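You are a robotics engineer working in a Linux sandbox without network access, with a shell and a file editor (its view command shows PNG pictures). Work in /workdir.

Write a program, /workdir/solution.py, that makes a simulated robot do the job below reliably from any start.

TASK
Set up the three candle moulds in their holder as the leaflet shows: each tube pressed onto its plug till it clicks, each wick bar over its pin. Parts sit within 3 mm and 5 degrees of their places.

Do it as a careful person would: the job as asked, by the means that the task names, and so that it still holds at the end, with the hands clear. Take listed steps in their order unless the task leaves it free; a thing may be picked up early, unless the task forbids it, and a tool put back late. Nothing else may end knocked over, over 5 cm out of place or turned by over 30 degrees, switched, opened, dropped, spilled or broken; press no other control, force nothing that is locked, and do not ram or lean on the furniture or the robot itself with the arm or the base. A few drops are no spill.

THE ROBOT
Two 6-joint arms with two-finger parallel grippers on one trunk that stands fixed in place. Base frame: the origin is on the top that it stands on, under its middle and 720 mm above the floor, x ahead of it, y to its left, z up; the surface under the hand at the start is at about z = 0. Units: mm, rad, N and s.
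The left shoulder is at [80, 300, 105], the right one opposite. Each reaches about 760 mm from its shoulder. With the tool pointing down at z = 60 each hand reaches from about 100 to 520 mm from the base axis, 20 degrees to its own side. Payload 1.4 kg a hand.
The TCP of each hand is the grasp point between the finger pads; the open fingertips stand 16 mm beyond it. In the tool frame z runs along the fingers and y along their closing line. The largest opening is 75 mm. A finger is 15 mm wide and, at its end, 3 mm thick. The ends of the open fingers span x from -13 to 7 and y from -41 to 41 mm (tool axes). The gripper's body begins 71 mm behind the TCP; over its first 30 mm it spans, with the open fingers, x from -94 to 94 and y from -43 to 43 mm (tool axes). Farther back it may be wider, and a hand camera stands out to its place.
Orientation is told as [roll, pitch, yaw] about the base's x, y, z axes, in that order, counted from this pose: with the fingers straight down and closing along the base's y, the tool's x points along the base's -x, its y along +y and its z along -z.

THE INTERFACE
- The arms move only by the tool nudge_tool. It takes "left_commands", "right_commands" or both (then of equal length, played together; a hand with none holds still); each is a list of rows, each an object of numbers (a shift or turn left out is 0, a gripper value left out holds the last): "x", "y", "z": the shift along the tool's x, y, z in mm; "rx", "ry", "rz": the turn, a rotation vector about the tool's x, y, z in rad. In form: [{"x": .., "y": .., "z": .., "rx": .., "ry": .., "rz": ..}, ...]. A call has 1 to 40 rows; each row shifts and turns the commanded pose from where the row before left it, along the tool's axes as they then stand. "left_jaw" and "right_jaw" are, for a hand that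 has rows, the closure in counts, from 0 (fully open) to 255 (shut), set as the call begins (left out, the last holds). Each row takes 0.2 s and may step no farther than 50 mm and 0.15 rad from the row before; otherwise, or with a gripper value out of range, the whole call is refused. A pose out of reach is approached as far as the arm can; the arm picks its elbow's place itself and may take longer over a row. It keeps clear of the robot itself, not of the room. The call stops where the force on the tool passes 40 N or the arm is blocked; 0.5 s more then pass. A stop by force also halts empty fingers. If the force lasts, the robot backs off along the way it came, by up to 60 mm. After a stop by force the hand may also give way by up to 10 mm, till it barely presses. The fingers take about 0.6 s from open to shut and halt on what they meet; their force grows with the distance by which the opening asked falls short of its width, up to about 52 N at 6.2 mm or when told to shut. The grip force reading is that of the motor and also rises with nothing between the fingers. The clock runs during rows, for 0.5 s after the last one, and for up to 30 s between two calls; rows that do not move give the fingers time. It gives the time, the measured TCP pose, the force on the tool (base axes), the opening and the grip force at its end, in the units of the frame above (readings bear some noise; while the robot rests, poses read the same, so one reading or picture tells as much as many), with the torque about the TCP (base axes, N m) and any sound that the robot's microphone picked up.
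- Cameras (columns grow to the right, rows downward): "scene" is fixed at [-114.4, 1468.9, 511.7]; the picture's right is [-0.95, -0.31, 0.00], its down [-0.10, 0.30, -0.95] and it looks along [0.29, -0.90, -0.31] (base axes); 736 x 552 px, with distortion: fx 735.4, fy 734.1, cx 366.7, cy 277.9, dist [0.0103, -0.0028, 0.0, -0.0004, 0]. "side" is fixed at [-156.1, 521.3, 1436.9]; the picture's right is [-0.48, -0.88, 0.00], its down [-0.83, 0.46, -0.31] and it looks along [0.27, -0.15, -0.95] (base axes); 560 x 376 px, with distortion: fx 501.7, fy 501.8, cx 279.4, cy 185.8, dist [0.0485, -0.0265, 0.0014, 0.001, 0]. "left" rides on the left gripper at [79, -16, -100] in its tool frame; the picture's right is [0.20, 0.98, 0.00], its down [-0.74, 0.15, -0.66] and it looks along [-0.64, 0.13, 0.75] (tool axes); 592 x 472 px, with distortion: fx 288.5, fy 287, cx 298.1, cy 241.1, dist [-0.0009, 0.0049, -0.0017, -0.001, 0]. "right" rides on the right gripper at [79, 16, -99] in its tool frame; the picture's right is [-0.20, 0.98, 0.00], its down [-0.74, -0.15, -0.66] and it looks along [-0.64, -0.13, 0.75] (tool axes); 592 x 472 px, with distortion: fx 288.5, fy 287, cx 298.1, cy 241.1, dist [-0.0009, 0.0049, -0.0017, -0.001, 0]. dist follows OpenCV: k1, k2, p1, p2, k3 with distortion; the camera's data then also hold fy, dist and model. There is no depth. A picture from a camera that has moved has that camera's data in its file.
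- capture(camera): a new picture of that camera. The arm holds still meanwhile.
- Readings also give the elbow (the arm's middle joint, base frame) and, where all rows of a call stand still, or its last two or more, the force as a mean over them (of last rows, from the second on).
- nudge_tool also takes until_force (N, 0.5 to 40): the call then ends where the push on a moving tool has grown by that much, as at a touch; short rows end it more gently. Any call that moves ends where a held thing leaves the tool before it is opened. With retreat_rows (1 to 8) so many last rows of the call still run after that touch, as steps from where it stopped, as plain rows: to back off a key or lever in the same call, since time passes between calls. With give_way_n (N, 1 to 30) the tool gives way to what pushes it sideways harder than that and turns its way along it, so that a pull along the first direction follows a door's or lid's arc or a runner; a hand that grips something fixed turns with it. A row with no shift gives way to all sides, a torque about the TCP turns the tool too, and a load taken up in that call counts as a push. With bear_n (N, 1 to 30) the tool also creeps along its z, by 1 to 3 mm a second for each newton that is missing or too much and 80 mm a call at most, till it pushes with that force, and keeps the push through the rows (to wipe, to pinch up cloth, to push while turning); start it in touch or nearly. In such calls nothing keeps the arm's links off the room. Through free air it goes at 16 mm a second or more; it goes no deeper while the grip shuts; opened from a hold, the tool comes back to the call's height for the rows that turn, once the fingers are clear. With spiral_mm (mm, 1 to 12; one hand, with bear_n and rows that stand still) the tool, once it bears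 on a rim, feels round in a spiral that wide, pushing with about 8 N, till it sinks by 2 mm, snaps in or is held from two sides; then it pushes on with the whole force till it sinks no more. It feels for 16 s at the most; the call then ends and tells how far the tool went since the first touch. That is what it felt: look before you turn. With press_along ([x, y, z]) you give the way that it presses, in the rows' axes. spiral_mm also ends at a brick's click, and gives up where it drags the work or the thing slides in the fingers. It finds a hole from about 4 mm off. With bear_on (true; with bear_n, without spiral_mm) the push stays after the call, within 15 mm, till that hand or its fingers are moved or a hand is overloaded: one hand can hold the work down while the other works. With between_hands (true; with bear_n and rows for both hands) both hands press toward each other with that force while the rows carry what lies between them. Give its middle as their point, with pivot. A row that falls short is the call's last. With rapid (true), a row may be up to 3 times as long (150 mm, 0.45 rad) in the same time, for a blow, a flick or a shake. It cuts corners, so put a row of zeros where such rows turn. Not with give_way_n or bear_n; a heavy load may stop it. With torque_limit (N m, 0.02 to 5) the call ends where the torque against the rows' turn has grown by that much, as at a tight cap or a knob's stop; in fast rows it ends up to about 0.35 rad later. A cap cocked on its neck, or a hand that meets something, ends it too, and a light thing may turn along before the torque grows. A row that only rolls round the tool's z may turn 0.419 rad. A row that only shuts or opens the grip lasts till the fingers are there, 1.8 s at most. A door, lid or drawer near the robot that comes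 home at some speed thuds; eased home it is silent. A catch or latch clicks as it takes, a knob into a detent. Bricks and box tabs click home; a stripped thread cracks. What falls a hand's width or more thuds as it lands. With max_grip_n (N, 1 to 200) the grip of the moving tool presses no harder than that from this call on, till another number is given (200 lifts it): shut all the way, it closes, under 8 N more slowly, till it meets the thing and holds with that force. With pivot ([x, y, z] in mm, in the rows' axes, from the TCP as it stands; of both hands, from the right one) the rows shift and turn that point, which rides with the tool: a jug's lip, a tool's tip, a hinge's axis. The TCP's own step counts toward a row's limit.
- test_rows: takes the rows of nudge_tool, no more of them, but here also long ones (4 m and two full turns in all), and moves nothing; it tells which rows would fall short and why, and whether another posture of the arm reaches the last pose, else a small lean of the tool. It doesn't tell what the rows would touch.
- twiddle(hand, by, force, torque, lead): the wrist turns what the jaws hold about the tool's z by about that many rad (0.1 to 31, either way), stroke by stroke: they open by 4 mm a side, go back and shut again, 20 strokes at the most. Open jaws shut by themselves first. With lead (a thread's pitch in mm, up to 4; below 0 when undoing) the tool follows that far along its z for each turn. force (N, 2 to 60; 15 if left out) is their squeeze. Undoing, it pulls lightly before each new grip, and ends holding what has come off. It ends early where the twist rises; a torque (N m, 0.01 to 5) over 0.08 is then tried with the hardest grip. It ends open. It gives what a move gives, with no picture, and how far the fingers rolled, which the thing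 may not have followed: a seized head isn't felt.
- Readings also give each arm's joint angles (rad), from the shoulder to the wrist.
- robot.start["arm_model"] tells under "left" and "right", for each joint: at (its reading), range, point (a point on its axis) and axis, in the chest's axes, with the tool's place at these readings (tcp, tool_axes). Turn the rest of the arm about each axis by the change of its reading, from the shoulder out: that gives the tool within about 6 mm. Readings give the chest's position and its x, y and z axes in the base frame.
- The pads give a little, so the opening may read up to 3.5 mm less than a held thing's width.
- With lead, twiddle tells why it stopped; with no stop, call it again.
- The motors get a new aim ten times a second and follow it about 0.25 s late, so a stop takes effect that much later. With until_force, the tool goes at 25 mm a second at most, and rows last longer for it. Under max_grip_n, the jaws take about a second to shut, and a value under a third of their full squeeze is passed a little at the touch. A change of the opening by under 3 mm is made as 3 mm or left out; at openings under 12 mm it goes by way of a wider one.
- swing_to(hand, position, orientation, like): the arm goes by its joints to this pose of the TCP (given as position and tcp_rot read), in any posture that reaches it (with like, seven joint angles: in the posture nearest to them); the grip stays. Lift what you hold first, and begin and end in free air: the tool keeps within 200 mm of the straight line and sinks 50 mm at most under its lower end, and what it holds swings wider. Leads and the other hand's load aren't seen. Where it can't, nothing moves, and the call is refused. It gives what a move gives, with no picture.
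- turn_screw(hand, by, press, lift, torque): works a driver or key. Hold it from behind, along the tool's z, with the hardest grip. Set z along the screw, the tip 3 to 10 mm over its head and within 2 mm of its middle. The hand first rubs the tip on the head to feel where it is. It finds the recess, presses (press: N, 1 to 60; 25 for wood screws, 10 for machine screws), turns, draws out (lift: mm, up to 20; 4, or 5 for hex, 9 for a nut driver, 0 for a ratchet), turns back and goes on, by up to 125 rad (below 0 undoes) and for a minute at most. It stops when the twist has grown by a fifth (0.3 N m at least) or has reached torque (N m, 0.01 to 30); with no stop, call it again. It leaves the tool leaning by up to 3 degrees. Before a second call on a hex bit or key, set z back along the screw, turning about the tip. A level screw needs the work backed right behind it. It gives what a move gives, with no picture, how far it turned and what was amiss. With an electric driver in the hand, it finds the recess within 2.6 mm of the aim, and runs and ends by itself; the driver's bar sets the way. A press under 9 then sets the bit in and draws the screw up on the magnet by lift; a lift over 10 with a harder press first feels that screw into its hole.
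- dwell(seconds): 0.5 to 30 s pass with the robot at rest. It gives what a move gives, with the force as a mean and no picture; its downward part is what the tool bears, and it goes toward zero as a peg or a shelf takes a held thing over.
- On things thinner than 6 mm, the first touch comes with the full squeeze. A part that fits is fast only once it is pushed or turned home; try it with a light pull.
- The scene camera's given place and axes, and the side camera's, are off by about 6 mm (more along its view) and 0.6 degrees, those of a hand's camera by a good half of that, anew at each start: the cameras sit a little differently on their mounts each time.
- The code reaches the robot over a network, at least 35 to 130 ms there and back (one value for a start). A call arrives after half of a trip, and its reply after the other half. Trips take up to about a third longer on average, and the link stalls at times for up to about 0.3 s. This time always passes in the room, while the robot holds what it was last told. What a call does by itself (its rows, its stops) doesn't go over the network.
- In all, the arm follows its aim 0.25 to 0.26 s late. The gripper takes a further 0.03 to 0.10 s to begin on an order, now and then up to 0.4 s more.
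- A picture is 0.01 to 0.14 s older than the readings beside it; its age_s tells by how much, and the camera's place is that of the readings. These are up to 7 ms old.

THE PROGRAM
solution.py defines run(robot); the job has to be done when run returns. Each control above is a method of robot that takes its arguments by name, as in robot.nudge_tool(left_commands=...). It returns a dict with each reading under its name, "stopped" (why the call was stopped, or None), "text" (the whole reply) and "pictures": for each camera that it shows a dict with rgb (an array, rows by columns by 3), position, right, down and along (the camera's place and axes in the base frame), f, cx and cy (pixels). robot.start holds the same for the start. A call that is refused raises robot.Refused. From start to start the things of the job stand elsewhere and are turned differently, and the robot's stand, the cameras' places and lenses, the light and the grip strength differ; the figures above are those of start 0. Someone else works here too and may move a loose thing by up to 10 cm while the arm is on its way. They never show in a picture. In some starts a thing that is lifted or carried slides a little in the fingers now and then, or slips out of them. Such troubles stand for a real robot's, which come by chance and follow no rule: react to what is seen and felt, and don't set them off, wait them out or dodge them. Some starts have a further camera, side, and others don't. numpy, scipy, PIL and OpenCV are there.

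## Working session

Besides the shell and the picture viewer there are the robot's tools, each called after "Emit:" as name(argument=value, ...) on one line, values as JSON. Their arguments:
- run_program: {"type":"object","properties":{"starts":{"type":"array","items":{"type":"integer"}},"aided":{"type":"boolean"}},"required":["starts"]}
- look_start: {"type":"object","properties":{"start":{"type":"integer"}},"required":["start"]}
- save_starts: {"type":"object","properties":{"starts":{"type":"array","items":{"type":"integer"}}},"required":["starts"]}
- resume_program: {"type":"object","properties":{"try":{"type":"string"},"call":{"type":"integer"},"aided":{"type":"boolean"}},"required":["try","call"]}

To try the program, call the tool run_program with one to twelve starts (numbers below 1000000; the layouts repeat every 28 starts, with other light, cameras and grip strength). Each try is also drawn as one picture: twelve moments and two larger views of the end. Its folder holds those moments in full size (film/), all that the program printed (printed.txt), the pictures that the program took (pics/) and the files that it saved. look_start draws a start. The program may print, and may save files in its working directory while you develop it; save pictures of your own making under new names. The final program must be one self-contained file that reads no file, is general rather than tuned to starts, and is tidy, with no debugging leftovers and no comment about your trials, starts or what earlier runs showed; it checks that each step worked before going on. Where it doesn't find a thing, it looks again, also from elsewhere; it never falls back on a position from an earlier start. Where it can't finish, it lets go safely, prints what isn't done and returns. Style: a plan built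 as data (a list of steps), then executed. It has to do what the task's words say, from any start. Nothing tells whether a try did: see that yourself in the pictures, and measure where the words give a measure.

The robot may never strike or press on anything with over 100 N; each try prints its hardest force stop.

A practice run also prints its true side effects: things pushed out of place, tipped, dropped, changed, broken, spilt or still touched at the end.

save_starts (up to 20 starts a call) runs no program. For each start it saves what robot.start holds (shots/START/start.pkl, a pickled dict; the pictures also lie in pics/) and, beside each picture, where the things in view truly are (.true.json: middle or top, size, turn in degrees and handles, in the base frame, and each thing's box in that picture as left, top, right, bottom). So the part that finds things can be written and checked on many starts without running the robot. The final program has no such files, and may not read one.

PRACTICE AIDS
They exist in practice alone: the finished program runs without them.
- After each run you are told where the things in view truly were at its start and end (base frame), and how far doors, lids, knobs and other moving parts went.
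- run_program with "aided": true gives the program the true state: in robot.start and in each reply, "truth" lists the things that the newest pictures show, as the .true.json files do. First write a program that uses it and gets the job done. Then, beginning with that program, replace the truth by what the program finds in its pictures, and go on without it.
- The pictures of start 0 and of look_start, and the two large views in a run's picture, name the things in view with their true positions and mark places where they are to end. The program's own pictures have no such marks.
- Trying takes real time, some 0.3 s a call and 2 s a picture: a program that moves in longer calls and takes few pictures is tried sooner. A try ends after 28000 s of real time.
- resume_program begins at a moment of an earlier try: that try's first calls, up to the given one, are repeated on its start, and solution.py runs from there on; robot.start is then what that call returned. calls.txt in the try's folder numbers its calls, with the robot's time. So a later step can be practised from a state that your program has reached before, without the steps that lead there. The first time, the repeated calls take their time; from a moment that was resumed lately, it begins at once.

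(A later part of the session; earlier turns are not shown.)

```bash
cd /workdir && cat src/d_vision.py src/e_arm.py src/f_scene.py
```

```text
# ---------------------------------------------------------------- seeing

Fit = namedtuple('Fit', 'pose support count information')
MAP_STEP = 4.
MAP_X, MAP_Y = np.arange(-400, 1000, MAP_STEP), np.arange(-1000, 1000, MAP_STEP)
MAP = np.stack(np.meshgrid(MAP_X, MAP_Y), -1)


def ramp(value, low, high):
    return np.clip((value - low) / (high - low), 0, 1)


def camera_pose(picture):
    pose = shift(*picture['position'])
    pose[:3, :3] = Rotation.from_matrix(np.transpose([picture[k] for k in ('right', 'down', 'along')])).as_matrix()
    return pose


def sample(image, pixels, outside=cv2.BORDER_CONSTANT):
    return cv2.remap(image, pixels.astype(np.float32), None, cv2.INTER_LINEAR, borderMode=outside)


class Shot:
    """A picture with its camera's pose.  In free, the pixels that show the robot are cleared."""
    arm = None

    def __init__(self, picture, pose):
        self.rgb, self.pose = picture['rgb'], pose
        self.focal = np.array([picture['f'], picture.get('fy', picture['f'])])
        self.centre = np.array([picture['cx'], picture['cy']])
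        self.distortion = np.array(picture.get('dist', [0.] * 5))
        self.free = np.ones(self.rgb.shape[:2], np.uint8)
        self.free[:3] = 0
        self.colours = self.tell_colours()

    def place(self):
        """Sets a hand camera's pose and the gripper's shadow in its picture from the arm's calibration."""
        self.pose = self.arm.camera(self.read)
        self.tool = self.pose @ inverse(self.arm.mount)
        self.free = self.unobstructed
        self.free = self.without([apply(self.tool, hull) for hull in gripper_hulls(self.opening)], 3)

    def project(self, points):
        """Pixels of points in the base frame; those behind the camera land far outside the picture."""
        local = (points - self.pose[:3, 3]) @ self.pose[:3, :3]
        x, y = np.moveaxis(np.clip(local[..., :2] / np.maximum(local[..., 2:], 1e-3), -100, 100), -1, 0)
        k1, k2, p1, p2, k3 = self.distortion
        r = np.minimum(x * x + y * y, 2)
        gain = 1 + r * (k1 + r * (k2 + r * k3))
        u, v = np.clip(x, -1.5, 1.5), np.clip(y, -1.5, 1.5)
        return np.stack([x * gain + 2 * p1 * u * v + p2 * (r + 2 * u * u),
                         y * gain + 2 * p2 * u * v + p1 * (r + 2 * v * v)], -1) * self.focal + self.centre

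    def ray(self, pixel):
        return self.pose[:3, :3] @ np.append((pixel - self.centre) / self.focal, 1)

    def pixel_size(self, points):
        return length(points - self.pose[:3, 3]) / self.focal[0]

    def shows(self, points):
        return sample(self.free, self.project(points)[None])[0] > 0

    def tell_colours(self):
        """How well each pixel matches each colour (0 to 255), judged against the table's green."""
        red, green, blue = cv2.split(np.log(cv2.GaussianBlur(self.rgb.astype(np.float32), (0, 0), 1.) + 8))
        tints = np.dstack([red - green, blue - green, green])
        seen = sample(tints, self.project(np.dstack([MAP, 0 * MAP[..., 0]])[::2, ::2])).reshape(-1, 3)
        seen = np.vstack([seen[(seen[:, 0] < -.03) & (seen[:, 1] < -.1) & (seen[:, 1] > -.42)], [(-.16, -.25, 4.8)] * 30])
        u, v, light = np.moveaxis(tints - np.median(seen, 0).astype(np.float32), -1, 0)
        is_red = ramp(u + .5 * v, .55, .8)
        warm = ramp(u - .6 * v, .22, .34) * ramp(u, .13, .25)
        off_table = ramp(u + .4 * v, .08, .17)
        shares = [(1 - off_table) * (1 - warm) * ramp(v, -.3, -.2), is_red, warm * (1 - is_red),
                  off_table * (1 - warm) * ramp(light, -.75, -.45)]
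        return [(255 * share).astype(np.uint8) for share in shares]

    def outline(self, points):
        return cv2.convexHull(self.project(points).astype(np.float32))[:, 0]

    def without(self, hulls, margin):
        """A copy of free in which these convex shapes are cleared as well, with a margin in pixels."""
        free = self.free.copy()
        for points in hulls:
            depth = (points - self.pose[:3, 3]) @ self.pose[:3, Z] - 12
            ahead = depth > 0
            if ahead.any():
                share = depth[ahead, None] / (depth[ahead, None] - depth[~ahead])
                cuts = points[ahead, None] + share[..., None] * (points[~ahead] - points[ahead, None])
                polygon = np.round(self.outline(np.vstack([points[ahead], cuts.reshape(-1, 3)]))).astype(np.int32)
                cv2.fillConvexPoly(free, polygon, 0)
                cv2.polylines(free, [polygon], True, 0, 2 * margin + 1)
        return free

    def find_edges(self, samples, reach, slide=0):
        """Looks across each edge sample for a step in colour.  Gives which have one, its pixel and the normal.

        With slide, all samples are first moved together by up to so many pixels, to where they meet the most steps.
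        """
        pixels = self.project(samples)
        along = unit(pixels[:, 1] - pixels[:, 0])
        normal, pixels = along @ [[0, 1], [-1, 0]], pixels[:, 0]
        offsets = np.arange(-reach - slide - 1.5, reach + slide + 1.6, .5)
        lines = pixels[:, None] + offsets[:, None] * normal[:, None]
        image = self.rgb.astype(np.float32)
        profile = sum(sample(image, lines + k * along[:, None], cv2.BORDER_REPLICATE) for k in (-1.6, -.5, .5, 1.6)) / 4
        profile = profile @ np.array([[1, 1, 1], [6, -6, 0], [0, 4.5, -4.5]]).T / 3 / (profile.mean((1, 2)) + 12)[:, None, None]
        profile = (profile[:, :-2] + 2 * profile[:, 1:-1] + profile[:, 2:]) / 4
        step, offsets = length(profile[:, 3:] - profile[:, :-3]), offsets[3:-4] + .25
        before, at, after = step[:, :-2], step[:, 1:-1], step[:, 2:]
        moves = np.array([move for move in itertools.product(range(-slide, slide + 1), repeat=2) if length(move) <= slide])
        columns = np.clip(np.round(2 * (normal @ moves.T - offsets[0])).astype(int), 0, len(offsets) - 1)
        votes = np.take_along_axis(np.tanh(at / .3), columns, 1).sum(0) * (1 - .1 * length(moves) / (slide + 1))
        away = (offsets - (normal @ moves[np.argmax(votes)])[:, None]) / reach
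        peaks = at * (at >= before) * (at > after) * (np.abs(away) < 1)
        best = np.arange(len(at)), np.argmax(np.minimum(peaks, .3) * np.exp(-.5 * away ** 2), 1)
        offset = offsets[best[1]] + .25 * np.clip((before - after)[best] / np.minimum((before + after - 2 * at)[best], -1e-6), -1, 1)
        found = peaks[best] > .07
        return found, (pixels + offset[:, None] * normal)[found], normal[found]

    def visible_edges(self, thing, pose, others):
        """The samples of a thing's edges, in its own frame, that nothing hides."""
        eye = self.pose[:3, 3]
        samples = thing.edges(apply(inverse(pose), eye[None])[0])
        points = apply(pose, samples[:, 0])
        clear = self.shows(points)
        if self.arm:
            size = self.rgb.shape[1::-1]
            clear |= (apply(inverse(self.tool), points)[:, X] > 9) & (length(points - self.tool[:3, 3]) < 70) & np.all(
                np.abs(self.project(points) - np.divide(size, 2)) < np.divide(size, 2) - 4, 1)
        travel = np.r_[.4, 1, 2, 3.5, 5.5, np.arange(8, 230, 6.)]
        sight = points[:, None] + travel[:, None] * unit(eye - points)[:, None]
        within = travel < length(eye - points)[:, None]
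        for solids, margin in ((thing.solids_at(pose), -.04), (others, np.where(travel < 12, -.04, 1.5))):
            for solid in solids:
                clear &= ~np.any((solid.distance(sight) < margin) & within, 1)
        return samples[clear]

    def fit(self, thing, pose, spread, others=(), frame=None, reaches=(5, 3, 2, 2), prior=None, slide=0):
        """Moves a thing onto its edges in the picture.

        It may leave its prior pose (else the given one) by about spread, along and about the axes of frame.
        """
        prior = pose if prior is None else prior
        frame = shift(*prior[:3, 3]) if frame is None else frame
        inner = inverse(frame) @ prior
        motion = untwist(inverse(frame) @ pose @ inverse(inner))
        for reach, slide in zip(reaches, [slide] + [0] * len(reaches)):
            samples = self.visible_edges(thing, pose, others)
            if len(samples) < 12:
                return Fit(pose, 0, 0, None)
            found, pixels, normal = self.find_edges(apply(pose, samples), reach, slide)
            points = apply(inner, samples[found, 0])

            def residual(x):
                return np.sum((self.project(apply(frame @ twist(x), points)) - pixels) * normal, 1) / .6

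            motion, information = least_squares(residual, motion, np.array(spread, float), reach / 2.5 + slide)
            pose = frame @ twist(motion) @ inner
        count = np.sum(np.abs(residual(motion)) < 1.4)
        return Fit(pose, count / len(samples), count, information)

    def overlap(self, thing, poses, free, reach=0):
        """Slides each pose level by up to reach (mm) to where its silhouette best fills a patch of its colour.

        Gives the best overlap (0 to 1) and its pose.
        """
        hull, best = thing.hull(), (0., poses[0])
        colour = self.colours[thing.colour] * free
        for pose in poses:
            points = apply(pose, hull)
            middle = points.mean(0)
            polygon, size = self.outline(points), self.pixel_size(middle)
            if np.ptp(polygon, axis=0).max() > 900:
                continue
            band, slack = int(np.clip(11 / size, 4, 14)), int(reach / size)
            corner = np.floor(polygon.min(0)).astype(int) - band
            inside = np.zeros(np.ceil(polygon.max(0) - corner + band + 1).astype(int)[::-1], np.uint8)
            cv2.fillConvexPoly(inside, np.round(16 * (polygon - corner)).astype(np.int32), 1, shift=4)
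            around = cv2.dilate(inside, np.ones((2 * band + 1,) * 2))
            move, extent = np.c_[np.eye(2), slack - corner], tuple(np.add(inside.shape[::-1], 2 * slack))
            patch, window = (cv2.warpAffine(image, move, extent) for image in (colour, free))
            hit, near, seen = (cv2.matchTemplate(a, b, cv2.TM_CCORR) for a, b in ((patch, inside), (patch, around), (window, inside)))
            score = hit / (255 * (.75 * seen + .25 * inside.sum()) + near - hit + 1)
            row, column = np.unravel_index(np.argmax(score), score.shape)
            if score[row, column] > best[0]:
                rays = [self.ray(self.project(middle) + offset) for offset in ((0, 0), (column - slack, row - slack))]
                old, new = (ray * (middle[Z] - self.pose[Z, 3]) / min(ray[Z], -.05) for ray in rays)
                best = float(score[row, column]), shift(*(new - old)[:2]) @ pose
        return best


def colour_map(shots, colour, height, frees=None):
    """From above: the share of the shots that show this colour at this height, and how well they see the place."""
    points = np.dstack([MAP, np.full(MAP.shape[:2], height)])
    votes = weights = np.zeros(MAP.shape[:2])
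    for shot, free in zip(shots, frees or [shot.free for shot in shots]):
        pixels, size = shot.project(points), shot.pixel_size(points)
        weight = sample(free, pixels) * np.clip((shot.pose[Z, 3] - height) / (size * shot.focal[0]), 0, 1) / np.maximum(size, 1.2) ** 2
        votes, weights = votes + weight * sample(shot.colours[colour], pixels) / 255, weights + weight
    return (votes / (weights + .004)).astype(np.float32), weights


def best_place(shots, probes, headings):
    """Finds a big thing.  Each probe gives a colour, a height, a weight and a rectangle in the thing's frame."""
    maps = {key: colour_map(shots, *key)[0] for key in {probe[:2] for probe in probes}}
    cells, best = np.stack(np.meshgrid(*[np.arange(-70, 71) * MAP_STEP] * 2), -1), (-np.inf, None)
    for heading in headings:
        local, kernels = cells @ turn(Z, heading)[:2, :2], dict.fromkeys(maps, 0)
        for colour, height, weight, low, high in probes:
            inside = np.all((local >= low) & (local <= high), -1)
            kernels[colour, height] += weight * inside / inside.sum()
        score = sum(cv2.filter2D(maps[key], -1, kernels[key], borderType=cv2.BORDER_CONSTANT) for key in maps)
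        cell = np.unravel_index(np.argmax(score), score.shape)
        if score[cell] > best[0]:
            best = score[cell], shift(*MAP[cell]) @ turn(Z, heading)
    return best


HOLDER_PROBES = [(WOOD, 18, 2.2, (-135, -45), (135, 45)), (WOOD, 18, -2.6, (-175, -85), (175, 85)),
                 (TABLE, 18, .5, (-135, 60), (135, 100)), (TABLE, 18, .5, (-135, -100), (135, -60))]
LEAFLET_PROBES = [(TABLE, 0, .3, (-210, -130), (210, -106))] + [
    probe for z in (25, 135, 240) for y in [-96 + z / np.tan(Leaflet.slope)]
    for probe in ((GREY, z, .25, (-205, y - 4), (205, y + 4)),
                  (GREY, z, -.06, (-260, y - 4), (-220, y + 4)), (GREY, z, -.06, (220, y - 4), (260, y + 4)))]


# ---------------------------------------------------------------- moving an arm

LEVERS = np.array([450., 450., 400., 260., 220., 130.])  # about how far the hand moves for a radian of each joint
SAG = np.array([0, .06, .085, .3, .65, .35]) * DEG  # how far a joint bends for each N m
PLAY = np.array([.14, .1, .1, .2, .2, .25]) * DEG
PERCH = np.array([0, -24, 97, 81, 90, 0]) * DEG
MOUNT_SPREAD = np.r_[2.5, 2.5, 5.5, [.4 * DEG] * 3]
ERROR_SPREAD = np.r_[np.array([.6, .6, .7, 2.5, 2.5, 4]) * DEG, SAG / 3 + 1e-6, MOUNT_SPREAD, 1.5, 1.5, 1.5, .004, .006, 1e-6]
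STANCE = np.array([0, 0, 1.5, 0, -.5 * DEG, 0])  # how the arms stand off their readings on average


class Arm:
    """An arm whose true joint angles and camera mount differ from the readings by errors that are calibrated.

    errors holds six joint offsets, six corrections of SAG, the camera's twist on its mount and the twist of the
    whole arm about the place of its TCP at the start, where the readings are nearly true.
    """

    def __init__(self, robot, name):
        self.robot, self.name, self.side = robot, name, SIDES[name]
        self.lag = np.array([-FRICTION, FRICTION])
        self.held, self.heard = None, ''
        self.note(robot.start)
        self.aim = self.first = self.read
        self.home_swing, self.is_home = self.read[0], True
        self.calibrate(np.zeros(len(ERROR_SPREAD)))

    def note(self, reply):
        pose = shift(*reply[f'{self.name}_position'])
        pose[:3, :3] = Rotation.from_euler('xyz', reply[f'{self.name}_tcp_rot']).as_matrix()
        self.read = joints_for(self.side, pose @ DOWN)
        self.opening = reply[f'{self.name}_opening']
        self.force = np.array(reply[f'{self.name}_ft_force'])

    def calibrate(self, errors):
        self.errors, self.mount = errors, camera_mount(self.side) @ twist(errors[12:18])
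        read, true = links(self.side, np.array([self.first, self.true_joints(self.first)]))[5][:, :3, 3]
        self.base = shift(*read) @ twist(STANCE + errors[18:]) @ shift(*-true)

    def true_joints(self, read):
        return read + self.errors[:6] + (SAG + self.errors[6:12]) * weight_torques(self.side, read)

    def read_joints(self, true):
        read = true - self.errors[:6]
        for _ in range(2):
            read = read + true - self.true_joints(read)
        return read

    def frames(self, joints):
        return [self.base @ frame for frame in links(self.side, joints)]

    def joints_for(self, tool):
        return joints_for(self.side, inverse(self.base) @ tool)

    def camera(self, read):
        return self.frames(self.true_joints(read))[5] @ self.mount

    @property
    def joints(self):
        return self.true_joints(self.read)

    def perch(self, swing):
        """A posture with the hand held high, close over the arm's foot."""
        return self.true_joints(PERCH + np.multiply.outer(swing, np.eye(6)[0]))

    @property
    def home(self):
        return self.perch(self.home_swing)

    @property
    def tool(self):
        return self.frames(self.joints)[5]

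    def solids(self, joints):
        frames = self.frames(joints)
        return [solid.at(frames[link]) for link, solid in LINK_BOXES]

    def slack(self, joints):
        """How far postures stay from the joints' limits and from a stretched elbow; negative if out of reach."""
        read = joints - self.errors[:6]
        return np.nan_to_num(np.minimum(np.minimum(read - JOINT_LOW, JOINT_HIGH - read).min(-1),
                                        (joints[..., 2] - .45) / 2), nan=-1)

    def send(self, aims, **options):
        """Leads the motors' aim through these postures, one row for each."""
        for first in range(0, len(aims), 40):
            batch = np.vstack([self.aim, aims[first:first + 40]])
            poses = links(self.side, batch)[5]
            rows = [dict(zip(('x', 'y', 'z', 'rx', 'ry', 'rz'), step)) for step in untwist(inverse(poses[:-1]) @ poses[1:]).tolist()]
            reply = self.robot.nudge_tool(**{f'{self.name}_commands': rows}, **options)
            self.note(reply)
            self.heard += str(reply.get('sound', ''))
            stopped = reply['stopped'] or ('out of reach' in reply['text'] and 'out of reach')
            self.aim = self.read if stopped else batch[-1]
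            if stopped:
                raise Trouble(f'the {self.name} arm was stopped: {stopped}')

    def paced(self, postures, pace):
        """Spaces postures along a way: about pace mm a row, with an easy start and end."""
        steps = untwist(inverse(links(self.side, postures[:-1])[5]) @ links(self.side, postures[1:])[5])
        rows = np.r_[0, np.cumsum(np.maximum(length(steps[:, :3]) / pace, length(steps[:, 3:]) / min(.1, pace / 220)))]
        gaps = np.ones(int(np.ceil(rows[-1] + 1.7)))
        gaps[[0, -1]] = .3
        gaps[[1, -2]] *= .85
        marks = np.cumsum(gaps) / gaps.sum() * rows[-1]
        return np.transpose([np.interp(marks, rows, column) for column in postures.T])

    def follow(self, legs, pace=32., learn=True):
        """Goes along ways in joint space, aiming ahead by what friction makes each joint trail."""
        anchor, lead, heading, aims = self.read, self.aim - self.read, np.zeros(6, int), []
        for target in self.read_joints(np.vstack([self.paced(leg, pace) for leg in legs])):
            moving = np.abs(target - anchor) > .03 * DEG
            heading = np.where(moving, np.sign(target - anchor).astype(int), heading)
            lead = np.where(moving, self.lag[np.maximum(heading, 0), range(6)], lead)
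            anchor = np.where(moving, target, anchor)
            aims.append(target + lead)
        self.send(np.array(aims + aims[-1:]))
        for joint in np.flatnonzero(heading * learn):
            trail, way = (self.aim - self.read)[joint], max(heading[joint], 0)
            if abs(trail - heading[joint] * FRICTION[joint]) < FRICTION[joint] + .5 * DEG:
                self.lag[way, joint] += .8 * (trail - self.lag[way, joint])

    def go_straight(self, pose, pace=12., learn=True):
        way = self.joints_for(between(self.tool, pose, np.linspace(0, 1, 13)))
        if np.isnan(way).any():
            raise NoWay(f'the {self.name} arm cannot reach there')
        self.follow([way], pace, learn)

    def settle(self, pose, tolerance, point=np.eye(4)):
        """Goes to a pose nearby until a point that rides with the tool is within the tolerance."""
        for _ in range(5):
            if apart(self.tool @ point, pose @ point) < tolerance:
                break
            self.go_straight(pose, 8.)

    def set_jaws(self, opening):
        counts = int(round(255 * (1 - np.clip(opening / WIDEST, 0, 1))))
        self.send(np.tile(self.aim, (5, 1)), **{f'{self.name}_jaw': counts})


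# ---------------------------------------------------------------- what is where, and the ways between

class Scene:
    """The things as last seen.  Until all parts are found, the room that the tallest could fill is avoided."""

    def __init__(self, robot):
        self.robot, self.random = robot, np.random.default_rng(1)
        self.arms = [Arm(robot, name) for name in SIDES]
        self.holder, self.leaflet, self.table, self.walls = Holder(), Leaflet(), None, []
        self.lenses = {}
        self.plugs, self.tubes, self.bars = ([kind(mould) for mould in MOULDS] for kind in (Plug, Tube, Bar))
        self.parts = self.plugs + self.tubes + self.bars

    def things(self, skip=()):
        return [thing for thing in [self.holder, self.leaflet] + self.parts
                if thing.pose is not None and thing not in skip and all(thing is not arm.held for arm in self.arms)]

    def solids(self, skip=()):
        return [solid for thing in self.things(skip) for solid in thing.solids_at()]

    def floor(self):
        """The height below which things may stand that have not been found."""
        missing = [part for part in self.parts if part.pose is None]
        return max([0.] + [np.ptp(np.vstack([solid.corners() for solid in part.solids])[:, Z]) + 8 for part in missing])

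    def other(self, arm):
        return self.arms[self.arms[0] is arm]

    def clearance(self, arm, joints, opening, load=None, skip=()):
        """For each posture, the room that the arm and its load (spheres in the tool's frame) have to spare.

        Things in skip do not count, and the other arm is taken to be at home.
        """
        frames, other = arm.frames(joints), self.other(arm)
        fixed = [(solid, 0) for solid in self.walls] + [(solid, 20) for solid in MAST + arm_foot(other.side)]
        fixed += [(solid, 40) for solid in other.solids(other.home)]
        foot, floor = [(solid, 8) for solid in arm_foot(arm.side)], box((-3e3, -3e3, -1e3), (3e3, 3e3, self.floor()))
        wide = [(solid, 6) for solid in self.solids(skip) + [floor]]
        close = [(solid, 0) for solid, _ in wide]
        groups = [(frames[1], LINK_SPHERES[1], wide[:-1]), (frames[2], LINK_SPHERES[2], wide + foot),
                  (frames[3], LINK_SPHERES[3], wide + foot), (frames[5], hand_spheres(arm.side), wide + foot),
                  (frames[5], finger_spheres(opening), close + foot)]
        if load is not None:
            groups.append((frames[5], load, close + foot))
        room = np.full(len(joints), 50.)
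        for frame, spheres, solids in groups:
            narrow(room, frame, spheres, solids + fixed)
            if frame is frames[5]:
                narrow(room, inverse(frames[1]) @ frame, spheres, [(LINK_BOXES[0][1], 14)])
        return room

    def postures(self, arm, count):
        """Random postures with the hand pointing downward or outward."""
        low, high = np.array([[-80, -45, 30, -10, 50, -112], [95, 55, 140, 70, 130, 112]]) * DEG
        joints = self.random.uniform(low, high, (count, 6))
        joints[:, 3] = np.pi - joints[:, 1] - joints[:, 2] - joints[:, 3]
        return joints[arm.slack(joints) > 3 * DEG]

    def waypoints(self, arm, ends, count):
        """Postures for a road map: above the ends, near them, between them and anywhere."""
        noise = self.random.normal(size=(count, 6)) * self.random.uniform(20, 170, (count, 1)) / LEVERS
        along = np.clip(self.random.uniform(-.4, 1.4, (count, 1)), 0, 1)
        lifted = arm.joints_for((shift(z=[[30], [60], [100], [150]]) @ arm.frames(ends)[5]).reshape(-1, 4, 4))
        nodes = np.vstack([along * ends[0] + (1 - along) * ends[1] + noise, self.postures(arm, count // 4)])
        nodes = np.vstack([lifted, self.random.permutation(nodes)])
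        return nodes[arm.slack(nodes) > 2 * DEG]

    def route(self, arm, goal, load):
        """Legs in joint space from the arm's posture to the goal, on a lazily checked road map."""
        ends = np.array([arm.joints, goal])
        at_ends = self.clearance(arm, ends, arm.opening, load) - 1.5

        def is_free(joints):
            needed = np.minimum((at_ends + margin / 150 * length((joints[:, None] - ends) * LEVERS)).min(1), margin)
            return self.clearance(arm, joints, arm.opening, load) > needed

        def leg(a, b):
            return np.linspace(a, b, int(length((b - a) * LEVERS) / 12) + 3)

        def shortened(stops):
            last = next(k for k in range(len(stops) - 1, 0, -1) if k == 1 or is_free(leg(stops[0], stops[k])).all())
            return [leg(stops[0], stops[last])] + (shortened(stops[last:]) if last < len(stops) - 1 else [])

        for count, margin in ((150, 18), (500, 12), (900, 7)):
            if is_free(leg(*ends)).all():
                return [leg(*ends)]
            nodes = self.waypoints(arm, ends, 3 * count)
            nodes = np.vstack([ends, nodes[is_free(nodes)][:count]])
            cost, checked = length((nodes[:, None] - nodes) * LEVERS) ** 2 + 1e4, set()
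            for _ in range(count // 2):
                previous = dijkstra(cost, indices=1, return_predecessors=True)[1]
                stops = [0]
                while stops[-1] > 1 or len(stops) == 1:
                    stops.append(previous[stops[-1]])
                if stops[-1] < 0:
                    break
                for a, b in zip(stops, stops[1:]):
                    if (a, b) not in checked and not is_free(leg(nodes[a], nodes[b])).all():
                        cost[a, b] = cost[b, a] = 0
                    checked.add((a, b))
                if cost[stops[:-1], stops[1:]].all():
                    return shortened(nodes[stops])
        raise NoWay(f'there is no free way for the {arm.name} arm')

    def travel(self, arm, goal):
        """Only one arm is away from home at a time."""
        self.send_home(self.other(arm))
        legs = self.route(arm, goal, None if arm.held is None else arm.held.spheres(arm.held.grip))
        arm.is_home = False
        arm.follow(legs)

    def send_home(self, arm):
        if not arm.is_home:
            self.travel(arm, arm.home)
            arm.is_home = True

    def shoot(self, camera):
        """Takes a picture with a fixed camera, or with an arm's."""
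        arm = camera if isinstance(camera, Arm) else None
        name = arm.name if arm else camera
        picture = self.robot.capture(camera=name)['pictures'][name]
        shot = Shot(picture, arm.camera(arm.read) if arm else camera_pose(picture))
        solids = MAST + [solid for each in self.arms
                         for solid in arm_foot(each.side) + each.solids(each.joints)[:2 if each is arm else None]]
        shot.unobstructed = shot.without([solid.corners() for solid in solids], 5)
        shot.free = shot.unobstructed
        if arm:
            shot.arm, shot.read, shot.opening = arm, arm.read, arm.opening
            shot.place()
            self.lenses[arm] = shot
        return shot

    def unhidden(self, shot, skip=()):
        """The pixels of a shot that show neither the robot nor a known thing."""
        return shot.without([apply(thing.pose, thing.hull()) for thing in self.things(skip)], 2)

    def view(self, arm, joints, points, near=420.):
        """For each posture, how well the hand's camera would see each of these points (0 to 1)."""
        lens = copy.copy(self.lenses[arm])
        lens.unobstructed, lens.opening = np.pad(np.ones(np.subtract(lens.free.shape, 24), np.uint8), 12), arm.opening
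        lens.place()
        cameras = arm.frames(joints)[5] @ arm.mount
        offsets = points - cameras[:, None, :3, 3]
        seen = sample(lens.free, lens.project(apply(lens.pose @ inverse(cameras), points)))
        return seen * ramp(length(offsets), near + 340, near) * ramp(-unit(offsets)[..., Z], .35, .65)

    def in_sight(self, arm, joints, point, skip):
        """For each posture, whether nothing stands between the hand's camera and the point."""
        eyes = (arm.frames(joints)[5] @ arm.mount)[:, None, :3, 3]
        lines = point + np.linspace(.1, 1, 16)[:, None] * (eyes - point)
        return np.min([solid.distance(lines) for solid in self.solids(skip) + MAST + arm_foot(1) + arm_foot(-1)], (0, 2)) > 6
```

```bash
cd /workdir && cat src/g_survey.py src/h_survey.py src/i_planner.py src/j_handling.py
```

```text
# ---------------------------------------------------------------- calibrating the arms

Sighting = namedtuple('Sighting', 'in_camera whitening')
LOOSE = np.array([25, 25, 20, .08, .08, .08])


class Calibration:
    """The fingers show how each hand's camera is mounted, and the holder shows how each arm is bent."""

    def __init__(self, scene):
        self.scene, self.mounts, self.sightings = scene, {}, {}

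    def count(self, arm):
        return sum(shot.arm is arm for shot in self.sightings)

    def fit_mount(self, arm, shots):
        """Fits the outline of the fingers to the arm's pictures."""
        tools = [shot.tool for shot in shots]
        outlines = [apply(tool, finger_outline(shot.opening)) for shot, tool in zip(shots, tools)]
        brightness = [np.log(cv2.GaussianBlur(shot.rgb, (0, 0), 1).mean(2, dtype=np.float32) + 12) for shot in shots]

        def mount(motion):
            for shot, tool in zip(shots, tools):
                shot.pose = tool @ camera_mount(arm.side) @ twist(motion)

        def contrast(offset):
            mount(np.r_[offset, 0, 0, 0])
            total = 0
            for shot, outline, image in zip(shots, outlines, brightness):
                pixels = shot.project(outline)
                across = 2 * unit(pixels[:, 1] - pixels[:, 0]) @ [[0, 1], [-1, 0]]
                total += np.minimum(np.abs(np.diff(sample(image, pixels[:, 0] + [across, -across]), axis=0)), .5).sum()
            return total

        def residual(motion):
            mount(motion)
            return np.concatenate([np.sum((shot.project(outline[found, 0]) - pixels) * normal, 1)
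                                   for shot, outline, (found, pixels, normal) in zip(shots, outlines, edges)]) / .6

        sideways = np.arange(-9, 9.1, 1.5)
        motion = np.r_[max(itertools.product(sideways, sideways, range(-18, 19, 4)), key=contrast), 0, 0, 0]
        for reach in (5, 3, 2):
            mount(motion)
            edges = [shot.find_edges(outline, reach) for shot, outline in zip(shots, outlines)]
            motion, information = least_squares(residual, motion, MOUNT_SPREAD, reach / 2.5)
        self.mounts[arm] = motion, np.linalg.cholesky(information / len(shots) + 1e-6 * np.eye(6)).T
        arm.calibrate(np.r_[arm.errors[:12], motion, arm.errors[18:]])
        for shot in shots:
            shot.place()

    def sight_holder(self, shot):
        """Fits the holder in a hand's picture and, if it fits well, calibrates anew."""
        scene, holder = self.scene, self.scene.holder
        shot.place()
        if shot.shows(apply(holder.pose, holder.edges(None)[:, 0])).mean() < .5:
            return
        pose, starts = holder.pose, [holder.pose]
        for spread in (1, .4, .2) if self.count(shot.arm) < 4 else (.3,):
            wobble = scene.random.normal(size=(30, 6)) * [0, 0, 14, .05, .05, .05] * spread
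            overlap, pose = shot.overlap(holder, np.r_[[pose], pose @ twist(wobble)], shot.free, 90 * spread)
            starts.append(pose)
        flips = [np.eye(4)] + ([] if self.sightings else [shift(-10) @ turn(Z, np.pi)])
        fit, flip = max(((shot.fit(holder, start @ flip, LOOSE, scene.solids([holder]), reaches=(8, 5, 3, 2, 2)), flip)
                         for start in starts for flip in flips), key=lambda each: each[0].count)
        if overlap < .6 or fit.support < .65 or fit.count < 110:
            return
        holder.pose = holder.pose @ flip
        origins, axes = joint_axes(shot.arm.side, shot.arm.frames(shot.read))
        play = np.c_[np.cross(axes, fit.pose[:3, 3] - origins), axes].T * PLAY
        covariance = inverse(fit.information + np.diag(LOOSE ** -2.)) + play @ play.T + np.diag([.04] * 3 + [1e-7] * 3)
        self.sightings[shot] = Sighting(inverse(shot.pose) @ fit.pose, inverse(np.linalg.cholesky(covariance)))
        self.solve()

    def misses(self, arm):
        """For each of an arm's sightings, how far it is from the holder's pose, in standard deviations."""
        shots = [shot for shot in self.sightings if shot.arm is arm]
        if not shots:
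            return {}
        pose = self.scene.holder.pose
        seen = arm.camera(np.array([shot.read for shot in shots])) @ [self.sightings[shot].in_camera for shot in shots]
        offsets = np.c_[seen[:, :3, 3] - pose[:3, 3], untwist(seen @ inverse(pose))[:, 3:]]
        return {shot: self.sightings[shot].whitening @ offset for shot, offset in zip(shots, offsets)}

    def solve(self):
        """Solves for both arms' errors and the holder's place, so that all sightings agree."""
        arms, holder = self.scene.arms, self.scene.holder
        before = holder.pose

        def residual(x):
            holder.pose, rows = shift(x[0], x[1]) @ before @ turn(Z, x[2]), []
            for arm, errors in zip(arms, x[3:].reshape(2, -1)):
                arm.calibrate(errors)
                motion, whitening = self.mounts[arm]
                rows += [whitening @ (errors[12:18] - motion), *self.misses(arm).values()]
            return np.concatenate(rows)

        x = np.r_[0, 0, 0, arms[0].errors, arms[1].errors]
        for softness in (30, 2.5):
            x = least_squares(residual, x, np.r_[60, 60, .2, ERROR_SPREAD, ERROR_SPREAD], softness, 2)[0]
        residual(x)

    def review(self, arm):
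        """Fits anew the sightings that disagree with the rest, and drops those that still do."""
        for again in (True, False):
            for shot, miss in self.misses(arm).items():
                if length(miss) > 7:
                    del self.sightings[shot]
                    self.solve()
                    if again:
                        self.sight_holder(shot)


# ---------------------------------------------------------------- finding things

Find = namedtuple('Find', 'score part pose')
ON_TABLE = np.array([12, 12, 2, .01, .01, .2])


class Survey:
    """Takes pictures from wherever they are needed, and finds the things in them."""

    def __init__(self, scene):
        self.scene, self.calibration, self.shots = scene, Calibration(scene), []

    def shots_of(self, *arms):
        return [shot for shot in self.shots if shot.arm in arms]

    def look_from(self, arm, joints):
        self.scene.travel(arm, joints)
        self.shots.append(self.scene.shoot(arm))
        return self.shots[-1]

    def look_from_best(self, arm, joints, worth):
        """Looks from the worthiest of these postures that the arm can get to."""
        for index in np.argsort(-worth)[:6]:
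            with contextlib.suppress(NoWay):
                return self.look_from(arm, joints[index])
        raise NoWay(f'the {arm.name} hand finds no place to look from')

    def rise(self, arm):
        """Straight up, clear of any pin between the fingers, and then back over the arm's own foot."""
        start, heading = arm.tool, turn(Z, -arm.side * arm.read[0])
        high = shift(z=225 - start[Z, 3]) @ start
        high[:3, :3] = (heading @ turn(Y, -22 * DEG) @ inverse(heading) @ start)[:3, :3]
        arm.go_straight(high, 25.)
        arm.go_straight(arm.frames(arm.home)[5], 30.)

    def choose_home(self, arm):
        """A perch that is swung as far outward as the room allows."""
        swings = np.arange(-60, 31, 10) * DEG
        arm.home_swing, arm.is_home = swings[np.argmax(self.scene.clearance(arm, arm.perch(swings), arm.opening) > 30)], False

    def find_furniture(self):
        """Places the holder, the leaflet, the table and, beyond its long edges, walls to keep away from."""
        scene = self.scene
        for shot in self.shots_of(*scene.arms):
            shot.place()
        if not self.calibration.sightings:
            score, pose = best_place(self.shots, HOLDER_PROBES, np.arange(0, 180, 5) * DEG)
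            scene.holder.pose = pose if score > 1 else None
        score, pose = best_place(self.shots, LEAFLET_PROBES, np.arange(0, 360, 5) * DEG)
        scene.leaflet.pose = pose if score > .6 else None
        if scene.holder.pose is not None:
            table = (colour_map(self.shots, TABLE, 0.)[0] > .6).astype(np.uint8)
            patches = cv2.connectedComponents(cv2.morphologyEx(table, cv2.MORPH_OPEN, np.ones((9, 9))))[1]
            cells = MAP[patches == 1 + np.argmax(np.bincount(patches.ravel())[1:])]
            low, high = np.percentile((cells - scene.holder.pose[:2, 3]) @ scene.holder.pose[:2, :2], [.3, 99.7], axis=0)
            scene.table = box((*low, -50), (*high, 0)).at(scene.holder.pose)
            scene.walls = [box((-2e3, y, -1e3), (2e3, y + 500, 2e3)).at(scene.holder.pose) for y in (low[Y] - 530, high[Y] + 30)]

    def study_holder(self, arm):
        """Calibrates an arm on the holder, seen from postures that differ as much as they can."""
        scene, calibration = self.scene, self.calibration
        for shot in self.shots_of(arm):
            calibration.sight_holder(shot)
        for _ in range(14):
            if calibration.count(arm) >= 6:
                calibration.review(arm)
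            if calibration.count(arm) >= 6:
                return
            joints = self.lookouts(arm)
            seen = scene.view(arm, joints, apply(scene.holder.pose, scene.holder.edges(None)[::8, 0])).mean(1)
            used = np.array([shot.read for shot in self.shots_of(arm)])
            novelty = length((joints[:, None] - used) * [1, 1, 1, 1, 1.2, .5]).min(1)
            calibration.sight_holder(self.look_from_best(arm, joints, seen ** 4 * novelty))
        raise Trouble(f'the {arm.name} hand does not see the holder well enough')

    def lookouts(self, arm):
        scene = self.scene
        joints = scene.postures(arm, 2500)
        joints = joints[(joints[:, 1] < 30 * DEG) & (arm.frames(joints)[5][:, Z, 3] > 190)]
        return joints[scene.clearance(arm, joints, arm.opening) > 25]

    def look_further(self, shots, interest=None):
        """Looks at those parts of the table within reach that these shots show least."""
        scene = self.scene
        cells = np.dstack([MAP, 0 * MAP[..., 0]])[::8, ::8].reshape(-1, 3)
        reach = np.min([length(cells - ARM_BASE * (1, side, 0)) for side in SIDES.values()], 0)
        gaps = np.min([solid.distance(cells) for solid in scene.solids() + MAST + arm_foot(1) + arm_foot(-1)], 0)
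        wanted = (scene.table.distance(cells) < 1) & (reach < 780) & (cells[:, X] > -200) & (gaps > 15)
        seen = colour_map(shots, TABLE, 0., [scene.unhidden(shot) for shot in shots])[1][::8, ::8].ravel()
        need = (np.exp(-seen / .2) * (interest(cells) if interest else 1))[wanted]
        offers = []
        for arm in scene.arms:
            joints = self.lookouts(arm)
            offers.append((arm, joints, scene.view(arm, joints, cells[wanted]) @ need * (.7 if arm.is_home else 1)))
        return self.look_from_best(*max(offers, key=lambda offer: offer[2].max()))

    def seeds(self, shots, frees, colour, height):
        """Places on the table where the shots agree on a patch of this colour."""
        share = cv2.GaussianBlur(colour_map(shots, colour, height, frees)[0], (0, 0), 1.2)
        peaks = (share > .3) & (share == cv2.dilate(share, np.ones((9, 9))))
        places = MAP[peaks][np.argsort(-share[peaks])]
        return places[self.scene.table.distance(np.c_[places, 0 * places[:, 0]]) < 1][:14]

    def identify(self, part, place, shots, frees, skip=()):
        """The best pose of a part near a place, for each of the ways in which it may rest."""
        point = np.r_[place, 15]
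        around = point + np.r_[[(0, 0, 0)], ring(25, 0, 8)[:, 0]]
        worth = [sample(free, shot.project(around)[None]).mean() ** 2 / max(shot.pixel_size(point), .6)
                 for shot, free in zip(shots, frees)]
        views = [(shots[k], frees[k], worth[k]) for k in np.argsort(worth)[::-1][:3] if worth[k] > .15 * max(worth)]
        finds = []
        for rest in part.rests if views else ():
            poses = shift(*place) @ turn(Z, np.arange(0, 180, 12 if part.shows_heading(rest) else 180) * DEG) @ rest
            shot, free, _ = views[0]
            score, pose = shot.overlap(part, poses, free, 35)
            if score > .35:
                fit = shot.fit(part, pose, ON_TABLE, self.scene.solids([part, *skip]), reaches=(4, 3, 2))
                scores = [shot.overlap(part, [fit.pose], free, 6)[0] for shot, free, _ in views]
                score = .7 * np.average(scores, weights=[view[2] for view in views]) + .3 * fit.support
                finds.append(Find(score, part, part.rested(fit.pose)))
        return finds

    def find_parts(self, shots):
        """Gives each missing part the pose that suits it best, as long as no better claim lies there."""
        scene = self.scene
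        frees = [scene.unhidden(shot) for shot in shots]
        finds = []
        for parts, height in ((scene.plugs, 12), (scene.tubes, 28), (scene.bars, 13)):
            if any(part.pose is None for part in parts):
                finds += [find for place in self.seeds(shots, frees, parts[0].colour, height)
                          for part in parts for find in self.identify(part, place, shots, frees)]
        self.finds = finds
        claimed = []
        for score, part, pose in sorted(finds, key=lambda find: -find.score):
            if score > .6 and not any(part.colour == other.part.colour and apart(pose, other.pose) < 35 for other in claimed):
                claimed.append(Find(score, part, pose))
                if part.pose is None:
                    part.pose = pose

    def search(self, since, interest=None):
        """Finds the missing parts in the hands' shots from this one on, and takes more until it has them all."""
        for _ in range(14):
            shots = [shot for shot in self.shots[since:] if shot.arm]
            if shots:
                self.find_parts(shots)
            missing = [part.name for part in self.scene.parts if part.pose is None]
            if not missing:
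                return
            print('   missing', missing)  #DBG
            self.look_further(shots, interest)
        raise Trouble(f'not found: {", ".join(missing)}')

    def inspect(self, part, arm, joints):
        """Looks at a part from a posture close to this one.  If it is gone, it is sought, first of all nearby."""
        scene, last = self.scene, part.pose
        noise = scene.random.normal(size=(1500, 6)) * scene.random.uniform(10, 110, (1500, 1)) / LEVERS
        noise = noise[(arm.slack(joints + noise) > 4 * DEG) & (arm.frames(joints + noise)[5][:, Z, 3] > 110)]
        noise = noise[scene.clearance(arm, joints + noise, arm.opening) > 22]
        points, middle = apply(last, part.hull()[::3]), apply(last, part.hull()).mean(0)
        worth = scene.view(arm, joints + noise, points, 220.).mean(1) ** 3 * scene.in_sight(arm, joints + noise, middle, [part])
        worth *= 2 + scene.view(arm, joints + noise, middle + ring(90, 0, 12)[:, 0]).mean(1) - length(noise * LEVERS) / 400
        since, part.pose = len(self.shots), last
        shot = self.look_from_best(arm, joints + noise, worth)
        kin = [other for other in scene.parts if other.colour == part.colour]
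        finds = [find for other in kin for find in self.identify(other, last[:2, 3], [shot], [scene.unhidden(shot, [part])], [part])]
        best = max(finds, key=lambda find: find.score, default=Find(0, None, None))
        print('   inspect', part.name, [(f.part.name, round(f.score, 2)) for f in finds], None if best.part is None else best.pose[:2, 3] - last[:2, 3])  #DBG
        part.pose = None
        if best.score > .62:
            best.part.pose = best.pose
        self.search(since, lambda cells: .05 + np.exp(-(length(cells - middle) / 160) ** 2))

    def begin(self):
        scene = self.scene
        for arm in scene.arms:
            self.shots.append(scene.shoot(arm))
            self.rise(arm)
        self.shots += [scene.shoot(name) for name in scene.robot.start['pictures'] if name not in SIDES]
        for arm in scene.arms:
            for swing in (70, 35, 0):
                self.look_from(arm, arm.perch(swing * DEG))
            arm.is_home = True
            self.calibration.fit_mount(arm, self.shots_of(arm))
        self.find_furniture()
        for arm in scene.arms:
            self.choose_home(arm)
            scene.send_home(arm)
        for arm in scene.arms:
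            self.study_holder(arm)
        self.find_furniture()
        for _ in range(4):
            self.look_further(self.shots_of(*scene.arms))
        self.find_furniture()
        self.search(0)


# ---------------------------------------------------------------- choosing how to take a part, and where to put it

Stop = namedtuple('Stop', 'pose lift is_seat')  # a place for a part, and how far it comes down onto it
Stance = namedtuple('Stance', 'pose opening')  # the part's pose, turned to suit the hold, and the width of the open jaws
Move = namedtuple('Move', 'arm hold source target stop')
BACK_OFF, LIFT = 55., 35.


class Planner:
    """Finds a hold that suits both ends of a move.  Where there is none, the part is put down on the way."""

    def __init__(self, scene):
        self.scene = scene

    def stances(self, arm, part, stop):
        """For each hold, the cost of having the part at this stop in it, and the best stance."""
        poses = stop.pose @ part.turns
        tools = poses[:, None] @ part.holds
        extra = part.seat_costs if stop.is_seat else 0
        costs = only((tools[..., Z, Z] < 0) & (np.abs(tools[..., Z, Y]) < .72), extra + 6 * np.abs(tools[..., Z, Y]))
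        chosen = np.isfinite(costs)
        tools = tools[chosen]
        ways = arm.joints_for(np.stack([tools, tools @ shift(z=-BACK_OFF), shift(z=stop.lift / 2) @ tools, shift(z=stop.lift) @ tools]))
        slack = arm.slack(ways).min(0)
        cost = only(slack > 3 * DEG, np.maximum(0, 14 * DEG - slack) / (3 * DEG))
        left, openings, penalty = np.isfinite(cost), np.zeros(len(cost)), np.full(len(cost), np.inf)
        for gap in (24, 12, 6):
            opening = min(WIDEST, part.width + gap)
            if left.any():
                room = self.scene.clearance(arm, ways[:, left].reshape(-1, 6), opening, skip=[part]).reshape(4, -1).min(0)
                offer = np.full(len(cost), np.inf)
                offer[left] = only(room > 1, 24 / (np.clip(room, 0, 20) + 1) + 24 / gap)
                openings, penalty = np.where(offer < penalty, opening, openings), np.minimum(offer, penalty)
                left[left] = room < 6
        costs[chosen] += cost + penalty
        widths = np.zeros(costs.shape)
        widths[chosen] = openings
        best = costs.argmin(0), np.arange(len(part.holds))
        return costs[best], [Stance(poses[k], width) for k, width in zip(best[0], widths[best])]

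    def spots(self, part, count=7):
        """Free places on the table in easy reach, well apart from each other."""
        scene = self.scene
        cells = np.dstack([MAP, 0 * MAP[..., 0]])[::5, ::5].reshape(-1, 3)
        cells = cells[(scene.table.distance(cells) < 1) & (cells[:, X] > 60)]
        solids = scene.solids([part]) + MAST + arm_foot(1) + arm_foot(-1)
        gaps = np.min([solid.distance(cells + (0, 0, z)) for solid in solids for z in (10, 100)], 0)
        gaps = np.minimum(gaps, np.min([wall.distance(cells) for wall in scene.walls], 0) - 70)
        reach = np.array([length(cells[:, :2] - ARM_BASE[:2] * (1, side)) for side in SIDES.values()])
        worth = np.minimum(gaps, 130) - .35 * np.abs(reach - 360).min(0) - .1 * np.abs(reach - 360).max(0)
        worth, spots = np.where(gaps > 30 + part.width, worth, -np.inf), []
        while len(spots) < count and worth.max() > -np.inf:
            spots.append(cells[np.argmax(worth)])
            worth[length(cells - spots[-1]) < 90] = -np.inf
        return spots

    def next_move(self, part, seat):
        """The first move on the cheapest way that takes a part to its seat."""
        arms, stops, tables = self.scene.arms, [], []

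        def add(stop):
            stops.append(stop)
            tables.append([self.stances(arm, part, stop) for arm in arms])

        add(Stop(part.pose, LIFT, False))
        add(seat)
        spots = self.spots(part)
        stages = [[]] + [[shift(*spot) @ turn(Z, heading * DEG) @ rest for spot in spots
                          for heading in range(0, 180, 30 if part.shows_heading(rest) else 180)] for rest in part.rests]
        best = np.inf, None
        for stage in stages:
            for pose in stage:
                add(Stop(pose, LIFT, False))
            costs = np.array([[cost for cost, _ in table] for table in tables])
            moves = costs[:, None] + costs + part.hold_costs + 6
            cheapest = moves.min((2, 3))
            total, previous = dijkstra(np.where(np.isfinite(cheapest), cheapest, 0), indices=1, return_predecessors=True)
            if total[0] < np.inf:
                to = previous[0]
                k, hold = np.unravel_index(np.argmin(moves[0, to]), costs.shape[1:])
                best = total[0], Move(arms[k], part.holds[hold], tables[0][k][1][hold], tables[to][k][1][hold], stops[to])
                self.debug = total[0], to, previous[to], moves[0, to].min()  #DBG
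            if best[0] < (28 if not stage else 70):
                break
        if best[1] is None:
            raise Trouble(f'there is no way to take the {part.name} to its place')
        return best[1]


# ---------------------------------------------------------------- taking and placing parts

NEARLY_KNOWN = np.array([4, 4, 2, .006, .006, .05])
IN_HAND = np.array([3, .4, 3, .008, .05, .008])


class Handling:
    """Fine moves go by the latest picture, so that what is left of an arm's errors cancels out."""

    def __init__(self, survey):
        self.survey, self.scene, self.planner = survey, survey.scene, Planner(survey.scene)

    def see(self, shot, thing, pose, spread=NEARLY_KNOWN):
        """Where a shot shows a thing that should be close to this pose."""
        held = shot.arm.held
        others = self.scene.solids([thing]) + (held.solids_at(shot.tool @ held.grip) if held else [])
        fit = shot.fit(thing, pose, spread, others, reaches=(2, 3, 2, 2), slide=12)
        print('   see', thing.name, round(fit.support, 2), fit.count, untwist(inverse(shift(*pose[:3, 3])) @ fit.pose @ inverse(pose) @ shift(*pose[:3, 3])) * [1, 1, 1, 57, 57, 57])  #DBG
        return fit

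    def see_held(self, shot):
        """Finds how the part sits between the fingers."""
        part = shot.arm.held
        fit = shot.fit(part, shot.tool @ part.grip, IN_HAND, self.scene.solids(), shot.tool, (2, 3, 2, 2), slide=12)
        print('   held', part.name, round(fit.support, 2), fit.count, untwist(inverse(shot.tool) @ fit.pose @ inverse(part.grip)) * [1, 1, 1, 57, 57, 57])  #DBG
        if fit.support < .4:
            raise Trouble(f'the {part.name} is not seen in the hand')
        part.grip = inverse(shot.tool) @ fit.pose

    def pick(self, part, move):
        scene, arm, pose = self.scene, move.arm, move.source.pose
        scene.travel(arm, arm.joints_for(pose @ move.hold @ shift(z=-BACK_OFF)))
        arm.set_jaws(move.source.opening)
        for gap in (18, 0):
            fit = self.see(scene.shoot(arm), part, pose)
            if fit.support < .4:
                raise Trouble(f'the {part.name} is not where it was')
            pose = fit.pose
            arm.go_straight(pose @ move.hold @ shift(z=-gap))
            arm.settle(pose @ move.hold @ shift(z=-gap), 1.5)
        arm.set_jaws(0)
        print('   opening', arm.opening)  #DBG
        if abs(arm.opening - part.width + 1.5) > 3.5:
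            raise Trouble(f'the fingers have missed the {part.name}')
        arm.held, part.grip = part, inverse(move.hold)
        arm.go_straight(shift(z=LIFT) @ arm.tool)
        self.see_held(scene.shoot(arm))

    def carry(self, part, move):
        arm = move.arm
        above = shift(z=move.stop.lift) @ move.target.pose
        self.scene.travel(arm, arm.joints_for(above @ move.hold))
        self.see_held(self.scene.shoot(arm))

    def let_go(self, arm, opening):
        part = arm.held
        part.pose = arm.tool @ part.grip
        arm.set_jaws(opening)
        arm.held = None
        arm.go_straight(arm.tool @ shift(z=-BACK_OFF))

    def put_down(self, part, move):
        arm = move.arm
        goal = move.target.pose @ inverse(part.grip)
        arm.go_straight(shift(z=7) @ goal)
        arm.settle(shift(z=7) @ goal, 1.5)
        arm.go_straight(shift(z=-1.5) @ goal, 4., learn=False)
        self.let_go(arm, move.target.opening)
        part.pose = part.rested(part.pose)

    def line_up(self, part, move, base, height, point):
        """Brings the held part to this height over its seat on base, a point of it exactly.  Gives the tool's seated pose."""
        arm, seat = move.arm, move.target.pose
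        place = inverse(base.pose) @ seat @ point
        arm.go_straight(shift(z=height) @ seat @ inverse(part.grip), 15.)
        seen = base.pose
        for _ in range(4):
            shot = self.scene.shoot(arm)
            self.see_held(shot)
            fit = self.see(shot, base, seen)
            if fit.support < .4:
                raise Trouble(f'the {base.name} is not seen under the {part.name}')
            seen = fit.pose
            goal = shift(*(seen @ place - base.pose @ place)[:3, 3]) @ seat @ inverse(part.grip)
            miss = (arm.tool @ part.grip @ point - shift(z=height) @ goal @ part.grip @ point)[:3, 3]
            print('   miss', miss)  #DBG
            if length(miss[:2]) < .7:
                break
            arm.settle(shift(z=height) @ goal, .5, part.grip @ point)
        return goal

    def bring(self, part, seat):
        """Takes a part, by way of the table if need be, until it hangs over its seat."""
        for _ in range(4):
            move = self.planner.next_move(part, seat)
            self.survey.inspect(part, move.arm, move.arm.joints_for(move.source.pose @ move.hold @ shift(z=-BACK_OFF)))
            move = self.planner.next_move(part, seat)
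            print(' move', part.name, move.arm.name, 'hold', move.hold[:3, 3], round(np.arctan2(move.hold[0, 2], -move.hold[2, 2]) / DEG), 'to', move.stop.pose[:3, 3], move.stop.is_seat, self.planner.debug)  #DBG
            self.pick(part, move)
            self.carry(part, move)
            if move.stop.is_seat:
                return move
            self.put_down(part, move)
        raise Trouble(f'the {part.name} does not get to its place')
```

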